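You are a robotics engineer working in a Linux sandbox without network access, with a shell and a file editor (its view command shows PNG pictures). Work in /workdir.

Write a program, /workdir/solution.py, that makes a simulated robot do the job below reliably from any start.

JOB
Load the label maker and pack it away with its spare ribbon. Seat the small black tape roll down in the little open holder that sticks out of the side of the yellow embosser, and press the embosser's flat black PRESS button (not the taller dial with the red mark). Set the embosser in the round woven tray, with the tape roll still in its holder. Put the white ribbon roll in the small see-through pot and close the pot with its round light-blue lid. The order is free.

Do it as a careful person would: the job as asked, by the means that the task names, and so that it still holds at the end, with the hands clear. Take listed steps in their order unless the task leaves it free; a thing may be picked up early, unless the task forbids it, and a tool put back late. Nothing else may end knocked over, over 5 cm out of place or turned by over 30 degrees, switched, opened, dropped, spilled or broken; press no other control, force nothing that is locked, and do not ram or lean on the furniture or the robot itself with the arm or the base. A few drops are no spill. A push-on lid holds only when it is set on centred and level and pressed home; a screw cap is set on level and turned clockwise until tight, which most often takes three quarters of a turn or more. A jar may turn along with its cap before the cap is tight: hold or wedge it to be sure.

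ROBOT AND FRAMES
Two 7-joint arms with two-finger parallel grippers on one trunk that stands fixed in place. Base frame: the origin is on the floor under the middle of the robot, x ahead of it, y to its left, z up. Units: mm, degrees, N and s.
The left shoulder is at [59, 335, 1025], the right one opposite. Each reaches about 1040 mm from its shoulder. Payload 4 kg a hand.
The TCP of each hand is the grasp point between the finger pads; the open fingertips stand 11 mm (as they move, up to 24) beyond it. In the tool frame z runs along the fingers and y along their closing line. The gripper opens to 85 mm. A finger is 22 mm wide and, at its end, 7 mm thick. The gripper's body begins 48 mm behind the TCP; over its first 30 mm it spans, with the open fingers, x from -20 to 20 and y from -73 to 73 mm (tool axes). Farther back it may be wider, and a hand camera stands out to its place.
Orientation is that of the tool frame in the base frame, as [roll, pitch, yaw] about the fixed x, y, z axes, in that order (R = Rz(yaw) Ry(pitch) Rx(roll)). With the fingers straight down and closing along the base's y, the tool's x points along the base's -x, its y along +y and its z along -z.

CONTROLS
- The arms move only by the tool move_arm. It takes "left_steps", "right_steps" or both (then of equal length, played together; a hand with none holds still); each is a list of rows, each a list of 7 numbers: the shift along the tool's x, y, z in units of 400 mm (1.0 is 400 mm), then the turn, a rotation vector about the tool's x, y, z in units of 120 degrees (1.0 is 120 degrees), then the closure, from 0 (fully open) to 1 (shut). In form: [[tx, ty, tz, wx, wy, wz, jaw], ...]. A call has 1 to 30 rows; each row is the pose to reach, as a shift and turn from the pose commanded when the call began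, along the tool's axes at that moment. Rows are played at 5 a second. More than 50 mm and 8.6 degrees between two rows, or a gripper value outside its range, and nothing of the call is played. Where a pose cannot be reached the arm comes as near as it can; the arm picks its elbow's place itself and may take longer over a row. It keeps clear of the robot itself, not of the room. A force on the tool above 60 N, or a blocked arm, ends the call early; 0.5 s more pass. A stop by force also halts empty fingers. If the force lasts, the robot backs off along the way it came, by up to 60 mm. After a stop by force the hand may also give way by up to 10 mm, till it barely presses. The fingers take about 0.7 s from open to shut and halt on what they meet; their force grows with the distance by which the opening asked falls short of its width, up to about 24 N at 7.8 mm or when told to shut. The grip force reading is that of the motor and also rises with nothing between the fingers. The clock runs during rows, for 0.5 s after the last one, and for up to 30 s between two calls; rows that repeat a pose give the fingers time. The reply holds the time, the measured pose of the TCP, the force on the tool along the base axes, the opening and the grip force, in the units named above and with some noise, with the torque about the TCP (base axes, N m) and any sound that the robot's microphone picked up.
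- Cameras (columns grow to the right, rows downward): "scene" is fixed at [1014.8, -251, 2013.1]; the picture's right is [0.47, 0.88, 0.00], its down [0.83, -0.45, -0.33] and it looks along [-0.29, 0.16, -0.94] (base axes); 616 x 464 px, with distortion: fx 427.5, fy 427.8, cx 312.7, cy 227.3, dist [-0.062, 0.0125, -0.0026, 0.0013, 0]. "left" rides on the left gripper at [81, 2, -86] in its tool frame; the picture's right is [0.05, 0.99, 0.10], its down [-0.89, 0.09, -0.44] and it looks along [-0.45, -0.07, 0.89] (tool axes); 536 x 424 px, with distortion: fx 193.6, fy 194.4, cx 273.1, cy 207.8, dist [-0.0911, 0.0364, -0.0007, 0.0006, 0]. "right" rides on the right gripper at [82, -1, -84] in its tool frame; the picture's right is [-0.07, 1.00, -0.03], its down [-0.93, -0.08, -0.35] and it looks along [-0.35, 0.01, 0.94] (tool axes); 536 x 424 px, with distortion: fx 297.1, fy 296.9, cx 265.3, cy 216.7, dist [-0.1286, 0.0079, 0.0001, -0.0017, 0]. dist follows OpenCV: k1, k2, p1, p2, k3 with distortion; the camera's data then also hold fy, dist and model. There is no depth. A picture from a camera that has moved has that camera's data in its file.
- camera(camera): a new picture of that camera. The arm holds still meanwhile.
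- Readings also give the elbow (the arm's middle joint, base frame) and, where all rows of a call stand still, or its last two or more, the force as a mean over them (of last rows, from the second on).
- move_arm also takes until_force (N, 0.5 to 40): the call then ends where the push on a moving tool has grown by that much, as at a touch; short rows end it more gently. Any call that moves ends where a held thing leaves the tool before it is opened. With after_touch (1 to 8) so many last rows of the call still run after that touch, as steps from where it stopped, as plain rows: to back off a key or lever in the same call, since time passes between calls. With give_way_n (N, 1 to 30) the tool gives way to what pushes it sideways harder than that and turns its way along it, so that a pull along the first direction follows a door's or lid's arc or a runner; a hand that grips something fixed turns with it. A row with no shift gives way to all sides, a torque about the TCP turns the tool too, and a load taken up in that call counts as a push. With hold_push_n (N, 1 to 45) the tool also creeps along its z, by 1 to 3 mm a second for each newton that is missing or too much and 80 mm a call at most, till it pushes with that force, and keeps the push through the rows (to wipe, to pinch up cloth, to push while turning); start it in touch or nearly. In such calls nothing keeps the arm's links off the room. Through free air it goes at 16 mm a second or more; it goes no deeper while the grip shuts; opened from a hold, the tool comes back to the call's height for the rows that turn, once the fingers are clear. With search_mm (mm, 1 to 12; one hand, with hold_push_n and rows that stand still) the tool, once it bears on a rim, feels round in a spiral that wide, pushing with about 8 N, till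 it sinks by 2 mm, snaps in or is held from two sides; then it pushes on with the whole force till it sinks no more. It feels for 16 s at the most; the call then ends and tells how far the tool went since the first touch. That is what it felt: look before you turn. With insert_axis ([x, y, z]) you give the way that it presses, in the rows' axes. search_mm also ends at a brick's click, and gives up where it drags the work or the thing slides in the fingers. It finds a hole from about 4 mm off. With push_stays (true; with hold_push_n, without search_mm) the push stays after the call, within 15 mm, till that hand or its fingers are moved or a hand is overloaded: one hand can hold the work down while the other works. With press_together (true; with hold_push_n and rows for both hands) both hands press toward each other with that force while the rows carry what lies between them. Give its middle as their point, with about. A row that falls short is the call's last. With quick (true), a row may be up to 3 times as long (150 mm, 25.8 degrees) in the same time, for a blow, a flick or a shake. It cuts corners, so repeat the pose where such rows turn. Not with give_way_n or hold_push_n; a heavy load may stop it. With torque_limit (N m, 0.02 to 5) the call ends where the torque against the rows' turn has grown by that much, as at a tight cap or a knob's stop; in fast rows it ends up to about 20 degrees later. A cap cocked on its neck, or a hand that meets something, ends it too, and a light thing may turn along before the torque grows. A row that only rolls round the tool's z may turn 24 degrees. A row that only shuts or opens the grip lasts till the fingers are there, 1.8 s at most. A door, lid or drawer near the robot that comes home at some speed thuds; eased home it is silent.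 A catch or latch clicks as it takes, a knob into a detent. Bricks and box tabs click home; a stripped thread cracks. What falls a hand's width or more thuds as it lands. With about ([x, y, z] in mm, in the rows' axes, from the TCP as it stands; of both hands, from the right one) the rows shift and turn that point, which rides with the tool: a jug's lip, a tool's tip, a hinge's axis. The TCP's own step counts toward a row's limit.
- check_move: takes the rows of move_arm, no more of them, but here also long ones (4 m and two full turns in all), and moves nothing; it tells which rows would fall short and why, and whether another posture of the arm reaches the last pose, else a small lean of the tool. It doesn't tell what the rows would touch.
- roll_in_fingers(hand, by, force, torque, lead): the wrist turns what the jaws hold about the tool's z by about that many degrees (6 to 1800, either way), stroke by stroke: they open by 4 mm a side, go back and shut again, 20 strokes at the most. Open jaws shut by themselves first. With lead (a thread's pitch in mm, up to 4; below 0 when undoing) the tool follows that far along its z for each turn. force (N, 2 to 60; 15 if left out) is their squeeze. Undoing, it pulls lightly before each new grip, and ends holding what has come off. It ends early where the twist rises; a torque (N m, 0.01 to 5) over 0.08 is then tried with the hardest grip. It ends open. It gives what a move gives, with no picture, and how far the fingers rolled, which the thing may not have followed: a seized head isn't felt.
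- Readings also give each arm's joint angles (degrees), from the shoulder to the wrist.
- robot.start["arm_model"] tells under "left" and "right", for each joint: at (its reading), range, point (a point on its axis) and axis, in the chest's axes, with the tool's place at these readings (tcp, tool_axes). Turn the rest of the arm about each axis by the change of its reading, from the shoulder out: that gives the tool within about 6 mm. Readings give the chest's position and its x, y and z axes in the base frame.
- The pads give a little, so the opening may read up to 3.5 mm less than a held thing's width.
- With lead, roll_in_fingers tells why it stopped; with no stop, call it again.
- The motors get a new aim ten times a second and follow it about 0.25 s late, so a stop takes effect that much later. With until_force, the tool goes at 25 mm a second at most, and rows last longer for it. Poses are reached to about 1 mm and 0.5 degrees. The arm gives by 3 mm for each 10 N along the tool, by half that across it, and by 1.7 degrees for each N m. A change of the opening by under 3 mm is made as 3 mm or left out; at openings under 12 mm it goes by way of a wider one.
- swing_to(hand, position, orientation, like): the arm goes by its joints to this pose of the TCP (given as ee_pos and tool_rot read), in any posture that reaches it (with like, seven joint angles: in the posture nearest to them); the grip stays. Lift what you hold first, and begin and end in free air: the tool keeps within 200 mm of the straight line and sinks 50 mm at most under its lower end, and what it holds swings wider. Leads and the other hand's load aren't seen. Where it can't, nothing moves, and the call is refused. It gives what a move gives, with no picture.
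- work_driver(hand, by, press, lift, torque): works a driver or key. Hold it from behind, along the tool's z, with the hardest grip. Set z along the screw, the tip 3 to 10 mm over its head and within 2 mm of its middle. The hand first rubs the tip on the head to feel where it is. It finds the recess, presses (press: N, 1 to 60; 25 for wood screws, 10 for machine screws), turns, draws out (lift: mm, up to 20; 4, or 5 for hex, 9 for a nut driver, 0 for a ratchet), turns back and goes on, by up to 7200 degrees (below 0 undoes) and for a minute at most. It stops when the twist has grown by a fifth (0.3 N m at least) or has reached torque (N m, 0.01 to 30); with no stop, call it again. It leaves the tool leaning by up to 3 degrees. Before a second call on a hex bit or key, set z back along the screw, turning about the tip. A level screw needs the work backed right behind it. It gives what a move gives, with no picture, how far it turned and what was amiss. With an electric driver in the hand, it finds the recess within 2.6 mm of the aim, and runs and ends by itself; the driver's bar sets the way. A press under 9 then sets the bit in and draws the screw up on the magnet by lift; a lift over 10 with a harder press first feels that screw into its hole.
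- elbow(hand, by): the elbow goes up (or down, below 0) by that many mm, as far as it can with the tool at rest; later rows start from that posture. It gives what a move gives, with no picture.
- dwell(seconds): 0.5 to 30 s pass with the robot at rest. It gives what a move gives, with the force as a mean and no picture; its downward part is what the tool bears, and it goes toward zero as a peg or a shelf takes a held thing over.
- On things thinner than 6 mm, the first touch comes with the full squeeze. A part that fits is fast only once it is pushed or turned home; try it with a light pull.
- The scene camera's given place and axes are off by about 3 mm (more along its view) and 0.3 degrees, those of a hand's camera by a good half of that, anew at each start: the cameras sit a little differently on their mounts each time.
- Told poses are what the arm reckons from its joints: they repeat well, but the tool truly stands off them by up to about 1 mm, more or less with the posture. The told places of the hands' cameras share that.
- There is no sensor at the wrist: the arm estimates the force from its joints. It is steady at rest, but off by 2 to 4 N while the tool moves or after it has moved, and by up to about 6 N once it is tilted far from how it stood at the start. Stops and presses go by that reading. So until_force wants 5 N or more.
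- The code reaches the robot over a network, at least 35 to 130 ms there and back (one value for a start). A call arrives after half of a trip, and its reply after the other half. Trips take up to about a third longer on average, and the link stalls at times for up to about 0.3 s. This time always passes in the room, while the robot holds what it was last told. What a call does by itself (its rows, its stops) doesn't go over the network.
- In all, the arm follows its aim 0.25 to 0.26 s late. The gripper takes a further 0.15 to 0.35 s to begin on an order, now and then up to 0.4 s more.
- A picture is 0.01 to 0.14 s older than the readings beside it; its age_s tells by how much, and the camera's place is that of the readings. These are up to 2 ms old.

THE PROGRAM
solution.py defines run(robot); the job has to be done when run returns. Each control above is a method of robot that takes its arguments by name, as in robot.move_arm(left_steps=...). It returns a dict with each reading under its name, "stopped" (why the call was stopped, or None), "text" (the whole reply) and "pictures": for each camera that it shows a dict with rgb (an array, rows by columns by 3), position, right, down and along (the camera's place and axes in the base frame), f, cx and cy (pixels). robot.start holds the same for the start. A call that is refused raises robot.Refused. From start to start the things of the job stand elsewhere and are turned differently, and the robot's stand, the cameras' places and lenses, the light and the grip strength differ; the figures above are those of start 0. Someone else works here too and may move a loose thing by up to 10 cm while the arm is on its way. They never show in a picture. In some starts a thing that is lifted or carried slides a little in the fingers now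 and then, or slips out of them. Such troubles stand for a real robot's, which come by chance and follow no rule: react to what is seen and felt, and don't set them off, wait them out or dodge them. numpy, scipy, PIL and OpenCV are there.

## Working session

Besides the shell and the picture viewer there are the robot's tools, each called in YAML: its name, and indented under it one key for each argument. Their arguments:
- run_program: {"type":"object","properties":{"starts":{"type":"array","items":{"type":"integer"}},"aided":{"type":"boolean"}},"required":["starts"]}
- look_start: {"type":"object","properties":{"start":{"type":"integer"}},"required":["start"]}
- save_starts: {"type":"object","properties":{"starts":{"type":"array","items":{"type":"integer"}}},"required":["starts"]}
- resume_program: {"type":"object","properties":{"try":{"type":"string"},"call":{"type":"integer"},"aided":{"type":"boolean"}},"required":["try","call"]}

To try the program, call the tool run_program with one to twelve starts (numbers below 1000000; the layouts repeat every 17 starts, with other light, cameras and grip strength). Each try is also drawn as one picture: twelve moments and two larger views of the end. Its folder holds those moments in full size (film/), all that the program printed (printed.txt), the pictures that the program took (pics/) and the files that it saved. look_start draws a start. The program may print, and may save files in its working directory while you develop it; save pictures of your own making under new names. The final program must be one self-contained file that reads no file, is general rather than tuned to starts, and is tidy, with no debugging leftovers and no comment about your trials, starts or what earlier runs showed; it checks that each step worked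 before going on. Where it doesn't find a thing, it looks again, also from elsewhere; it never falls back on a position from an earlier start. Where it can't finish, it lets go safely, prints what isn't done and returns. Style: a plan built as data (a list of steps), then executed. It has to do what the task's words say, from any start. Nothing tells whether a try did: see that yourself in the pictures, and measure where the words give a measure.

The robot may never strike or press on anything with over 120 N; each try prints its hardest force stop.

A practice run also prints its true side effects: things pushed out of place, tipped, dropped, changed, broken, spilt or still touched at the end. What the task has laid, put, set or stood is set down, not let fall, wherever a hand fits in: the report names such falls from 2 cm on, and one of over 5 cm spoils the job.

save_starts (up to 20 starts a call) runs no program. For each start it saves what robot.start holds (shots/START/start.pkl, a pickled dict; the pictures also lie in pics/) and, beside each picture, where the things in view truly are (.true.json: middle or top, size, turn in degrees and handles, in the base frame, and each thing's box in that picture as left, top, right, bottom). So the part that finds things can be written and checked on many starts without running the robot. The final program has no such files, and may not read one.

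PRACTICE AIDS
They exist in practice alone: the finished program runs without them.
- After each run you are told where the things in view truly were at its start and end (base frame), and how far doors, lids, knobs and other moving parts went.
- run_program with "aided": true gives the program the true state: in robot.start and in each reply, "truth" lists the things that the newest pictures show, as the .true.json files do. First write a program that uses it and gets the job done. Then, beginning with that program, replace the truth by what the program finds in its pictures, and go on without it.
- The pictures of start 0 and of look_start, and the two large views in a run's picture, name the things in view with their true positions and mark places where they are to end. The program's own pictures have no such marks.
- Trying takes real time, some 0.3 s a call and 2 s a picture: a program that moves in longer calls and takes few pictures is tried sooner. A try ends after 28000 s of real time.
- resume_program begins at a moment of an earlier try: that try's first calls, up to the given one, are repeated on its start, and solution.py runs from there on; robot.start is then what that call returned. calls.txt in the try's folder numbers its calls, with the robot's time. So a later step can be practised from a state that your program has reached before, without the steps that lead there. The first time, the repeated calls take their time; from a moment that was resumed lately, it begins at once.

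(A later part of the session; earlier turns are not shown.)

```bash
cd /workdir; wc -l src/*.py; cat src/a_head.py src/b_see.py
```

```text
  184 src/a_head.py
  386 src/b_see.py
  126 src/c_rig.py
  249 src/d_plan.py
  584 src/e_job.py
   52 src/f_run.py
 1581 total
"""Load the label maker, set it in the tray, and shut the spare ribbon in its pot."""
import copy
from collections import namedtuple
from functools import partial

import cv2
import numpy as np
from scipy import ndimage
from scipy.spatial.transform import Rotation

HANDS = ("left", "right")
UP = np.array([0.0, 0.0, 1.0])

# Shapes of the things, in mm; heights count from the thing's foot.
RADIUS = {"tape": 16.0, "ribbon": 17.5, "lid": 35.0, "pot": 31.0, "tray": 153.0}
HEIGHT = {"tape": 12.0, "ribbon": 20.0, "lid": 9.6, "pot": 47.3, "tray": 48.0, "embosser": 45.0}
TRAY_FLOOR, TRAY_FLOOR_RADIUS = 5.3, 128.0
POT_FLOOR, LID_SEAT = 4.0, 43.0
# The embosser's own frame: origin under the body's middle, x to the holder, y to the button.
BODY_HALF, BODY_ROUNDING = np.array([45.0, 80.0]), 10.0
HOLDER_AT, HOLDER_HALF, HOLDER_FLOOR, HOLDER_RIM = np.array([66.0, 20.0]), 22.3, 9.7, 19.0
BUTTON_AT, BUTTON_RADIUS, BUTTON_TOP = np.array([0.0, 45.0]), 17.2, 52.0
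DIAL_AT, DIAL_RADIUS, DIAL_TOP = np.array([0.0, -35.0]), 19.0, 65.3


class Setback(Exception):
    """A step did not go as meant and has to be taken up again."""


# ---------------------------------------------------------------- geometry

def turn_z(degrees):
    return Rotation.from_euler("z", degrees, degrees=True).as_matrix()


def heading(degrees):
    return turn_z(degrees)[:, 0]


def bearing(vector):
    return np.degrees(np.arctan2(vector[1], vector[0]))


def wrap(degrees):
    return (degrees + 180.0) % 360.0 - 180.0


def norm(vectors):
    return np.linalg.norm(vectors, axis=-1)


def unit(vectors):
    return vectors / np.maximum(norm(vectors), 1e-9)[..., None]


def apart(a, b):
    """Distance between two places as seen from above."""
    return norm(a[..., :2] - b[..., :2])


def at_height(place, z):
    return np.array([place[0], place[1], z], float)


def circle(count):
    angles = np.arange(count) * 2 * np.pi / count
    return np.column_stack([np.cos(angles), np.sin(angles), np.zeros(count)])


def leaning(azimuth, lean):
    """Tool axes with a level closing line, the fingers and the camera toward the azimuth."""
    pitch = Rotation.from_euler("y", lean, degrees=True).as_matrix()
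    return turn_z(azimuth) @ np.diag([1.0, -1.0, -1.0]) @ pitch


class Place(namedtuple("Place", "foot yaw", defaults=(0.0,))):
    """Where a thing stands: the middle of its foot, and its turn in degrees."""

    def point(self, offset, height=0.0):
        return self.foot + turn_z(self.yaw) @ at_height(offset, height)

    def raised(self, height):
        return Place(self.foot + height * UP, self.yaw)

    def local(self, points):
        return (points - self.foot) @ turn_z(self.yaw)


def tip_length(gap):
    """How far the fingertips stand beyond the TCP: they swing on links as the jaws move."""
    return np.sqrt(57.15 ** 2 - (gap / 2 - 6.0) ** 2) - 32.8


def hand_points(gap):
    """Points on the skin of the gripper, its camera and the wrist, in tool axes."""
    tip, inner = tip_length(gap), gap / 2
    sections = [(tip, 11, inner, inner + 7.5), (tip - 14, 11, inner, inner + 8), (tip - 23, 12, inner, inner + 13),
                (tip - 30, 13, inner, inner + 18), (tip - 44, 19, inner + 6, inner + 21),
                (tip - 48, 13, inner + 20, inner + 38), (-48, 20, 0, 22 + 0.2 * gap),
                (-48, 12, 30, 53 + 0.27 * gap), (-66, 12, 30, 63 + 0.13 * gap)]
    points = [(x, side * y, z) for z, half, near, far in sections for x in (-half, 0, half)
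              for y in (near, (near + far) / 2, far) for side in (-1, 1)]
    points += [(x, y, z) for x, z in ((62, -88), (98, -72), (112, -100)) for y in (-24, 0, 24)]
    for z, radius in ((-80, 48), (-100, 54), (-125, 54), (-160, 50), (-220, 50), (-310, 58)):
        points += list(radius * circle(12) + z * UP)
    return np.unique(np.array(points, float), axis=0)


def outside(sideways, above):
    """Distance to an upright solid, from the distances beside it and above it."""
    beyond = np.hypot(np.maximum(sideways, 0), np.maximum(above, 0))
    return beyond + np.minimum(np.maximum(sideways, above), 0)


def distance_to(name, place, points):
    """Distance from each point to a thing; below zero inside it."""
    local = place.local(points)
    flat, z = local[..., :2], local[..., 2]
    if name == "embosser":
        holder = outside((np.abs(flat - HOLDER_AT) - HOLDER_HALF).max(-1), z - HOLDER_RIM)
        return np.minimum(holder, distance_to("body", place, points))
    if name == "body":
        return np.min([outside((np.abs(flat) - BODY_HALF).max(-1), z - HEIGHT["embosser"]),
                       outside(norm(flat - BUTTON_AT) - BUTTON_RADIUS, z - BUTTON_TOP) - 3,
                       outside(norm(flat - DIAL_AT) - DIAL_RADIUS, z - DIAL_TOP) - 5], axis=0)
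    if name == "tray":
        wall = np.interp(z, [0, HEIGHT[name]], [TRAY_FLOOR_RADIUS + 11, RADIUS[name] - 5])
        return outside(np.abs(norm(flat) - wall) - 10, z - HEIGHT[name])
    return outside(norm(flat) - RADIUS[name], z - HEIGHT[name])


def clearance(points, things):
    """Least distance from a set of points (last axis but one) to any of the things."""
    least = np.full(points.shape[:-2], 100.0)
    for name, place in things.items():
        least = np.minimum(least, distance_to(name, place, points).min(-1))
    return least


class Reach:
    """What one arm can reach with its elbow up."""

    def __init__(self, start, hand):
        model = start["arm_model"][hand]
        joints = np.array(model["point"], float)
        self.shoulder = start["chest position"] + at_height(joints[0], joints[1, 2]) @ start["chest axes"]
        self.upper = norm(joints[3] - joints[1])
        self.fore = norm(joints[5] - joints[3])
        self.tool = norm(np.array(model["tcp"]) - joints[5])
        self.longest = self.upper + self.fore - 8.0

    def margin(self, position, axes):
        """Room left to the arm's limits (mm or degrees); below zero the pose is out of reach."""
        finger = axes[..., :, 2]
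        wrist = position - self.tool * finger - self.shoulder
        span = norm(wrist)
        out = unit(wrist)
        lift = unit(UP - out * out[..., 2:])
        cosine = np.clip((self.fore ** 2 + span ** 2 - self.upper ** 2) / (2 * self.fore * span), -1, 1)
        cosine, sine = cosine[..., None], np.sqrt(1 - cosine ** 2)[..., None]
        forearm, under = cosine * out - sine * lift, -sine * out - cosine * lift
        along = (forearm * finger).sum(-1)[..., None]

        def angle(a, b):
            return np.degrees(np.arccos(np.clip((unit(a) * b).sum(-1), -1, 1)))

        bend = angle(forearm, finger)
        twist = angle(finger - along * forearm, under)
        roll = angle(forearm - along * finger, axes[..., :, 0])
        return np.min([self.longest - span, 2 * (113 - bend), 2 * (bend - 12), 140 - twist, 150 - roll], axis=0)

    def eased(self, position, axes, spare=4.0):
        """The tool axes, leant toward the shoulder just as far as the position needs."""
        home = self.shoulder - position
        distance, back = norm(home), -axes[:, 2]
        cosine = (distance ** 2 + self.tool ** 2 - (self.longest - spare) ** 2) / (2 * distance * self.tool)
        excess = np.arccos(np.clip(back @ unit(home), -1, 1)) - np.arccos(np.clip(cosine, -1, 1))
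        if excess <= 0:
            return axes
        return Rotation.from_rotvec(unit(np.cross(back, home)) * excess).as_matrix() @ axes

    def azimuth(self, position):
        return bearing(position - self.shoulder)


# ---------------------------------------------------------------- seeing

LIGHT, YELLOW, RED = range(3)
WORK_AREA = (np.array([440.0, -640.0]), np.array([1000.0, 540.0]))
GRID = 2.0
LEAST_LIKENESS = {"tray": 0.15, "embosser": 0.35, "lid": 0.45, "pot": 0.25, "tape": 0.15, "ribbon": 0.4}


class View:
    """A picture as brightness, yellowness and redness, looked up by place in the room."""

    def __init__(self, picture):
        self.picture = picture
        self.position = np.array(picture["position"], float)
        self.axes = np.column_stack([picture["right"], picture["down"], picture["along"]])
        red, green, blue = np.moveaxis(np.asarray(picture["rgb"], np.float32), 2, 0)
        warm = (red + green) / 2
        self.layers = np.dstack([np.log((red + green + blue) / 3 + 20), (warm - blue) / (warm + blue + 30),
                                 (red - 2 * green + blue) / (red + green + blue + 30)])

    def project(self, points):
        ray = (points - self.position) @ self.axes
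        x, y = np.moveaxis(ray[..., :2] / np.maximum(ray[..., 2:], 1.0), -1, 0)
        r2 = x * x + y * y
        k1, k2, p1, p2, k3 = self.picture.get("dist", np.zeros(5))
        inner = np.minimum(r2, 2.0)
        gain = 1 + inner * (k1 + inner * (k2 + inner * k3))
        u = x * gain + (2 * p1 * x * y + p2 * (r2 + 2 * x * x)) * (r2 < 2.0)
        v = y * gain + (p1 * (r2 + 2 * y * y) + 2 * p2 * x * y) * (r2 < 2.0)
        focal = self.picture["f"]
        return np.stack([self.picture["cx"] + focal * u,
                         self.picture["cy"] + self.picture.get("fy", focal) * v], -1)

    def hide(self, points):
        """Blank out what lies behind a convex body."""
        hull = cv2.convexHull(np.clip(self.project(points), -4000, 4000).astype(np.int32))
        mask = cv2.fillConvexPoly(np.zeros(self.layers.shape[:2], np.uint8), hull, 1)
        self.layers[cv2.dilate(mask, np.ones((7, 7), np.uint8)) > 0] = np.nan

    def placed_like(self, other):
        """This picture as if taken from where the other one was: for what rides with the camera."""
        view = copy.copy(self)
        view.position, view.axes = other.position, other.axes
        return view

    def at_level(self, point, z):
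        """The place at height z that is seen in the same direction as the point."""
        ray = point - self.position
        return self.position + ray * (z - self.position[2]) / ray[2]

    def sample(self, points):
        pixels = np.clip(self.project(points), -100, 4000).astype(np.float32)
        return cv2.remap(self.layers, pixels, None, cv2.INTER_LINEAR, borderValue=(np.nan,) * 3)


class Map:
    """A view laid flat on a level plane, with rings of samples round each of its points."""

    def __init__(self, view, area, z, margin=50, grid=GRID):
        self.grid, self.pad = grid, int(margin / grid) + 1
        xs, ys = (low + grid * np.arange(-self.pad, int((high - low) / grid) + 1 + self.pad)
                  for low, high in zip(*area))
        points = np.dstack([*np.meshgrid(xs, ys, indexing="ij"), np.full((len(xs), len(ys)), z)])
        self.layers = np.mean([view.sample(points + 0.4 * grid * d) for d in circle(4)], axis=0)
        self.points = self.moved(points, 0, 0)

    def moved(self, image, i, j):
        return image[self.pad + i:image.shape[0] - self.pad + i, self.pad + j:image.shape[1] - self.pad + j]

    def ring(self, layer, radius, count=12):
        image = self.layers[..., layer] if np.isscalar(layer) else layer
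        steps = np.rint(circle(count)[:, :2] * radius / self.grid).astype(int)
        return np.array([self.moved(image, i, j) for i, j in steps])

    def unlike(self, colour):
        return norm((self.moved(self.layers, 0, 0) - colour) * [0.15, 1, 1])

    def peaks(self, score, count):
        score = cv2.blur(np.nan_to_num(score, nan=-1.0).astype(np.float32), (2, 2), anchor=(0, 0))
        tops = np.argwhere(score == ndimage.maximum_filter(score, 13))
        tops = sorted(map(tuple, tops), key=lambda at: -score[at])[:count]
        return [(self.points[at] + [self.grid / 2, self.grid / 2, 0], float(score[at])) for at in tops]


def most(contrast, spare):
    """The contrast that holds all round a ring, but for a few spare directions."""
    return np.sort(np.nan_to_num(contrast, nan=-0.05), axis=0)[spare]


def tape_score(flat):
    band = flat.ring(LIGHT, 11)
    plain = flat.ring(YELLOW, 24) - flat.ring(YELLOW, 11)
    return np.min([most(flat.ring(LIGHT, 1) - band, 2) / 0.25, most(plain, 4) / 0.06,
                   most(flat.ring(YELLOW, 24) - flat.ring(YELLOW, 1), 4) / 0.04], axis=0)


def ribbon_score(flat):
    band = flat.ring(YELLOW, 12)
    return np.min([most(flat.ring(YELLOW, 1) - band, 1) / 0.03, most(flat.ring(YELLOW, 26) - band, 3) / 0.05,
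                   (most(flat.ring(LIGHT, 12) - flat.ring(LIGHT, 26), 5) + 0.2) / 0.15], axis=0)


def disc_yellow(flat, radius):
    return np.fmax.reduce([flat.ring(YELLOW, share * radius) for share in (0.2, 0.5, 0.82)])


def lid_score(flat):
    light = np.concatenate([flat.ring(LIGHT, 8), flat.ring(LIGHT, 24)])
    uneven = most(light, 21) + most(-light, 21)
    pale = most(light, 12) - most(flat.ring(LIGHT, 48), 9)
    blue = most(flat.ring(YELLOW, 42) - disc_yellow(flat, RADIUS["lid"]), 3)
    return 2 * np.tanh(blue / 0.2) - 2 * np.maximum(uneven - 0.1, 0) + 4 * np.minimum(pale + 0.15, 0)


def pot_score(flat):
    inside, around, rim = disc_yellow(flat, RADIUS["pot"]), flat.ring(YELLOW, 38), flat.ring(LIGHT, 28)
    edge = np.fmax((around - inside) / 0.05, (rim - flat.ring(LIGHT, 38)) / 0.15)
    shape = np.min([most(edge, 2), most(around - inside, 5) / 0.07, most(most(around, 7) - inside, 1) / 0.05], axis=0)
    pale = most(rim, 6) - most(flat.ring(LIGHT, 44), 9)
    return 2 * np.tanh(shape / 1.5) + 4 * np.minimum(pale + 0.3, 0)


SCORES = {"tape": tape_score, "ribbon": ribbon_score, "lid": lid_score, "pot": pot_score}


def spot_round(view, name, area, floor):
    flat = Map(view, area, floor + HEIGHT[name])
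    return [(Place(at_height(point, floor)), score) for point, score in flat.peaks(SCORES[name](flat), 5)]


def spot_tray(view, area, floor):
    """The tray's woven wall is a wide ring, darker than its floor and yellower than what lies round it."""
    flat = Map(view, area, floor + HEIGHT["tray"] - 6, margin=175, grid=4.0)
    light = ndimage.convolve(flat.layers[..., LIGHT], np.full((3, 3), 1 / 9))
    dark = flat.ring(light, 105, 32) - flat.ring(light, 140, 32)
    yellow = flat.ring(YELLOW, 144, 32) - flat.ring(YELLOW, 166, 32)
    wall = np.clip(np.minimum(dark / 0.15, yellow / 0.07), -0.5, 1.5)
    score = np.nansum(wall, axis=0) / np.maximum(np.isfinite(wall).sum(axis=0), 20)
    return [(Place(at_height(point, floor)), value) for point, value in flat.peaks(score, 2)]


def spot_embosser(view, area, floor):
    """Two dull discs on yellow, the right way apart; the red mark and the holder tell which is which."""
    discs = []
    for top in (BUTTON_TOP - 2, DIAL_TOP - 9):
        flat = Map(view, (area[0] - 45, area[1] + 45), floor + top)
        discs.append(flat.peaks(most(flat.ring(YELLOW, 28) - flat.ring(YELLOW, 13), 3), 5))
    found = []
    patch = np.array([radius * circle(16) for radius in (3, 6, 9, 12)])
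    for button, button_score in discs[0]:
        for dial, dial_score in discs[1]:
            if abs(apart(button, dial) - norm(BUTTON_AT - DIAL_AT)) > 12:
                continue
            yaw = wrap(bearing(button - dial) - 90)
            middle = Place(at_height((button + dial) / 2, floor), yaw)
            place = Place(middle.point(-(BUTTON_AT + DIAL_AT) / 2), yaw)
            red, other, holder, bare = (
                np.nan_to_num(view.sample(place.point(offset, top) + patch)[..., layer])
                for offset, top, layer in ((DIAL_AT, DIAL_TOP, RED), (BUTTON_AT, BUTTON_TOP, RED),
                                           (HOLDER_AT + [6, 0], HOLDER_RIM, YELLOW),
                                           (-HOLDER_AT - [6, 0], HOLDER_RIM, YELLOW)))
            sense = 2 * (np.percentile(red, 96) - np.percentile(other, 96)) + holder.mean() - bare.mean()
            found.append((place, min(button_score, dial_score) / 0.22 + np.clip(2 * sense, -0.5, 0.2)))
    return sorted(found, key=lambda item: -item[1])


def spot(view, name, area, floor):
    """Likely places of a thing, the best first, with scores that pass 1 for a good likeness."""
    if name == "tray":
        return spot_tray(view, area, floor)
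    if name == "embosser":
        return spot_embosser(view, area, floor)
    return spot_round(view, name, area, floor)


def edge(points, normals, change, bloom):
    """Rows of: a point, its outward normal, how the layers change across it, and the way blur moves it."""
    return np.column_stack([points, normals, np.tile([*change, bloom], (len(points), 1))])


def silhouette(points, normals, camera, low, high, rounding=0.0):
    """The outline of upright walls: their foot where they face the camera, else their top."""
    ray = camera - points - (low + high) / 2 * UP
    facing = (ray * normals).sum(-1, keepdims=True)
    grazed = unit(ray[:, 2:] * normals - facing * UP)
    return points + np.where(facing > 0, low + rounding, high - rounding) * UP + rounding * (grazed - normals), normals


def embosser_edges(place, camera):
    ring, turn = circle(24), turn_z(place.yaw)
    edges = [edge(place.point(BUTTON_AT, BUTTON_TOP) + BUTTON_RADIUS * ring, ring, (0, 6, 0), -1),
             edge(place.point(DIAL_AT, DIAL_TOP) + DIAL_RADIUS * ring, ring, (0, 6, 0), -1)]
    for normal in circle(4):
        along = np.cross(UP, normal)
        depth, length = np.abs(normal[:2]) @ BODY_HALF, np.abs(along[:2]) @ BODY_HALF - BODY_ROUNDING - 2
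        wall = depth * normal + np.linspace(-length, length, int(length / 4))[:, None] * along
        walls = [(wall[apart(wall, HOLDER_AT) > 36], (0.0, HEIGHT["embosser"], BODY_ROUNDING), (0, -10, 0))]
        if normal[0] > -0.5:
            side = at_height(HOLDER_AT, 0) + HOLDER_HALF * normal + np.linspace(-16, 16, 12)[:, None] * along
            walls.append((side[side[:, 0] > BODY_HALF[0] + 12], (HOLDER_RIM - 2, HOLDER_RIM), (-4, -10, 0)))
        for points, heights, change in walls:
            normals = np.tile(turn @ normal, (len(points), 1))
            edges.append(edge(*silhouette(place.foot + points @ turn.T, normals, camera, *heights), change, 0.5))
    return edges


def outline(name, place, camera):
    if name == "embosser":
        return embosser_edges(place, camera)
    if name == "tray":
        ring = circle(96)
        rim = place.foot + (HEIGHT[name] - 2) * UP + (RADIUS[name] - 5) * ring
        inside_shows = (unit(camera - rim) * ring).sum(-1) < 0.12
        return [edge(rim[inside_shows], ring[inside_shows], (3, -8, 0), 0)]
    ring, small = circle(48), circle(24)
    base, top = place.foot + RADIUS[name] * ring, HEIGHT[name] * UP
    if name == "tape":
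        return [edge(place.foot + top + 6 * small, small, (-4, 0, 0), 1),
                edge(*silhouette(base, ring, camera, 0, HEIGHT[name]), (2.5, 7, 0), -1)]
    if name == "ribbon":
        return [edge(place.foot + top + 5 * small, small, (3, -16, 0), -1), edge(base + top, ring, (-4, 10, 0), 1)]
    if name == "lid":
        return [edge(*silhouette(base, ring, camera, 4, HEIGHT[name] - 1), (0, 14, 0), 1)]
    return [edge(base + top, ring, (-4, 16, 0), 1)]


def edge_offsets(view, edges, reach):
    """How far outward each edge is seen from where it is expected, and how clear it is (1 and more is clear)."""
    points, normals, change = edges[:, :3], edges[:, 3:6], edges[:, 6:9]
    pixel = norm(points.mean(0) - view.position) / view.picture["f"]
    reach = max(reach, 1.5 * pixel)
    count = int(4 * reach / pixel) + 6
    steps = np.arange(-count, count + 1) * pixel / 4
    profile = (view.sample(points[:, None] + steps[:, None] * normals[:, None]) * change[:, None]).sum(-1)
    profile = ndimage.convolve1d(profile, np.array([1, 2, 3, 2, 1]) / 9, axis=1, mode="nearest")
    rise, steps = profile[:, 10:] - profile[:, :-10], steps[5:-5]
    seen = np.isfinite(rise[:, np.abs(steps) <= 1.5 * pixel]).all(1)
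    rise = np.nan_to_num(rise)
    best = (rise * np.exp(-0.5 * (steps / reach) ** 2)).argmax(1)
    clear = rise[np.arange(len(rise)), best]
    crest = np.maximum(rise - 0.7 * clear[:, None], 0) * (np.abs(steps - steps[best, None]) < 2 * pixel) + 1e-9
    return crest @ steps / crest.sum(1), np.where(seen, clear, np.nan), pixel


def fit(view, name, place, showing=0.55):
    """Shift a thing till its outline lies on the picture's edges; also gives the share that does.

    The share is of the part in view, which counts as no less than `showing` of the whole.
    """
    start = place.foot
    for reach in (16.0, 10.0, 5.0, 3.0, 3.0) if name == "tray" else (7.0, 4.0, 2.5, 2.0, 2.0):
        edges = np.vstack(outline(name, place, view.position))
        offsets, clear, pixel = edge_offsets(view, edges, reach)
        points, normals = edges[:, :3], edges[:, 3:6]
        rays = points - view.position
        slopes = np.column_stack([normals[:, :2], (normals * rays).sum(-1) / -rays[:, 2],
                                  np.radians(np.cross(points - place.foot, normals)[:, 2]), edges[:, 9]])
        damping = np.diag([0.01, 0.01, (pixel / 8) ** 2, 0.01, 2.0])
        pull = damping @ [0, 0, start[2] - place.foot[2], 0, 0]
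        misses = np.zeros(len(edges))
        for _ in range(6):
            stray = misses / (0.4 * pixel + 0.25 * reach)
            weights = (np.clip(np.nan_to_num(clear), 0, 1.5) / (1 + stray ** 2)) ** 2
            change = np.linalg.solve((slopes.T * weights) @ slopes + damping, (slopes.T * weights) @ offsets + pull)
            misses = offsets - slopes @ change
        place = Place(place.foot + change[:3] / max(1, norm(change[:3]) / 15), place.yaw + change[3])
    good = (np.nan_to_num(clear) > 0.6) & (np.abs(misses) < 0.5 * pixel + 0.4 + apart(points, place.foot) / 100)
    return place, good.sum() / max(np.isfinite(clear).sum(), showing * len(edges))


def fit_at_height(view, name, place, **options):
    """The same fit, for a thing whose height is known."""
    found, share = fit(view, name, place, **options)
    top = view.at_level(found.foot + HEIGHT[name] * UP, place.foot[2] + HEIGHT[name])
    return Place(top - HEIGHT[name] * UP, wrap(found.yaw)), share


def sightings(view, name, area, floor, expected=None):
    """Places in an area where a thing seems to stand at that height, each with its likeness."""
    candidates = spot(view, name, area, floor)
    if expected and name not in SCORES:
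        candidates.append((expected, 1.0))
    found = []
    for rough, score in candidates:
        if score > 0.2:
            place, share = fit_at_height(view, name, rough)
            found.append((place, min(score, 1.5) * share ** 2))
    if name == "pot":
        lids = [lid for lid, likeness in sightings(view, "lid", area, floor) if likeness > 1.0]
        tops = [view.at_level(lid.foot + HEIGHT["lid"] * UP, floor + HEIGHT[name]) for lid in lids]
        found = [item for item in found if all(apart(item[0].foot, top) > 30 for top in tops)]
    return [item for item in found if item[1] > LEAST_LIKENESS[name]]


def stands_at(view, name, place, within=5.0):
    """Whether what shows of a thing, from close by, bears out its place."""
    part = HOLDER_AT if name == "embosser" else (0, 0)
    showing, least = {"embosser": (0.18, 0.4), "tray": (0.25, 0.62)}.get(name, (0.45, 0.45))
    found, share = fit_at_height(view, name, place, showing=showing)
    return share > least and apart(found.point(part), place.point(part)) < within


def drift(before, after, name, foot):
    """How far the pattern on a thing's top has moved between two views, whatever lies behind the thing."""
    grid, pad = 0.5, 24
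    count = int(RADIUS[name] / grid) + pad
    steps = grid * np.arange(-count, count + 1)
    top = np.dstack([*np.meshgrid(steps, steps, indexing="ij"), np.full((len(steps),) * 2, HEIGHT[name])])
    first, second = (np.nan_to_num(np.dstack(np.gradient(
        ndimage.gaussian_filter(view.sample(foot + top)[..., LIGHT], 1.0, truncate=2)))) for view in (before, after))
    face = norm(top[..., :2]) < RADIUS[name] - 3
    strong = np.percentile(norm(first)[face], 85) + 1e-4
    first, second = ((slopes / (norm(slopes) + strong)[..., None]).astype(np.float32) for slopes in (first, second))
    inner = np.s_[pad:-pad, pad:-pad]
    match = np.nan_to_num(cv2.matchTemplate(second, first[inner], cv2.TM_CCORR_NORMED,
                                            mask=face[inner].astype(np.uint8)), posinf=0.0)
    return at_height(grid * (np.array(np.unravel_index(match.argmax(), match.shape)) - pad), 0.0)


def pot_is_filled(view, pot):
    """A roll in the pot, whichever way up, is a bright patch with shade round it; it shows only from above."""
    top = pot.foot + 30 * UP
    if unit(view.position - top)[2] < 0.96 or norm(view.position - top) > 400:
        return False
    middle, wall = (view.sample(top + np.array([radius * circle(24) for radius in radii]))[..., LIGHT]
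                    for radii in ((3, 6, 9, 12), (17, 19, 21)))
    return np.percentile(middle, 80) - np.percentile(wall, 20) > 0.5 and stands_at(view, "pot", pot)


def around(point, reach):
    return point[:2] - reach, point[:2] + reach


def colour_of(view, name, foot):
    band = foot + HEIGHT[name] * UP + 0.7 * RADIUS[name] * circle(16)
    return np.nanmedian(view.sample(band[None]), axis=(0, 1))


def core_size(view, foot):
    """How much wider than usual the tape roll's pale core looks; it is not the same on the roll's two faces."""
    place, _ = fit_at_height(view, "tape", Place(foot))
    offsets, _, _ = edge_offsets(view, outline("tape", place, view.position)[0], 2.0)
    return np.median(offsets + np.roll(offsets, len(offsets) // 2))


def newcomers(before, after, name, colour, z):
    """Where a patch of a thing's colour has turned up between two views, the clearest first."""
    first, second = (Map(view, WORK_AREA, z, margin=0) for view in (before, after))
    gain = np.nan_to_num(first.unlike(colour) - second.unlike(colour)).clip(0)
    spots = first.peaks(ndimage.gaussian_filter(gain, RADIUS[name] / 2 / GRID), 3)
    return [point for point, change in spots if change > 0.04]


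def lying_askew(view, name, point, colour):
    """From above: the middle of a tilted round thing near a point, and the bearing of its level diameter."""
    flat = Map(view, around(point, 2.5 * RADIUS[name]), point[2], margin=0, grid=1.0)
    unlike = flat.unlike(colour)
    for limit in np.nanpercentile(unlike, 75) * np.array([0.27, 0.36, 0.45]):
        alike = ndimage.binary_opening(ndimage.binary_fill_holes(unlike < limit), iterations=3)
        patches, count = ndimage.label(alike)
        for patch in range(1, count + 1):
            middle, sides, angle = cv2.minAreaRect(flat.points[patches == patch][:, :2].astype(np.float32))
            middle, excess = at_height(middle, point[2]), np.array(sides) / (2 * RADIUS[name]) - 1
            if np.abs(excess).min() < 0.15 and excess.max() < 0.3 and apart(middle, point) < RADIUS[name] + 8:
                return middle, angle + 90 * np.abs(excess).argmin()
    return None


class BareCounter:
    """How much bare wood lies round each point of the work area."""

    def __init__(self, view, floor, things):
        flat = Map(view, WORK_AREA, floor, margin=0, grid=4.0)
        beside = [place.foot + 50 * circle(24) for name, place in things.items() if name in SCORES]
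        wood = np.nanmedian(view.sample(np.array(beside)) if beside else flat.layers, axis=(0, 1))
        light, yellow = (np.nan_to_num(flat.layers[..., layer] - wood[layer], nan=1.0) for layer in (LIGHT, YELLOW))
        rough = ndimage.morphological_gradient(ndimage.gaussian_filter(light, 0.6), 3)
        bare = (np.abs(light) < 0.3) & (np.abs(yellow) < 0.07) & (rough < 0.13)
        self.points = flat.points
        self.room = flat.moved(ndimage.distance_transform_edt(bare), 0, 0) * flat.grid
        self.grid = flat.grid

    def at(self, points):
        cells = (points[..., :2] - self.points[0, 0, :2]) / self.grid
        return ndimage.map_coordinates(self.room, np.moveaxis(cells, -1, 0), order=1)
```

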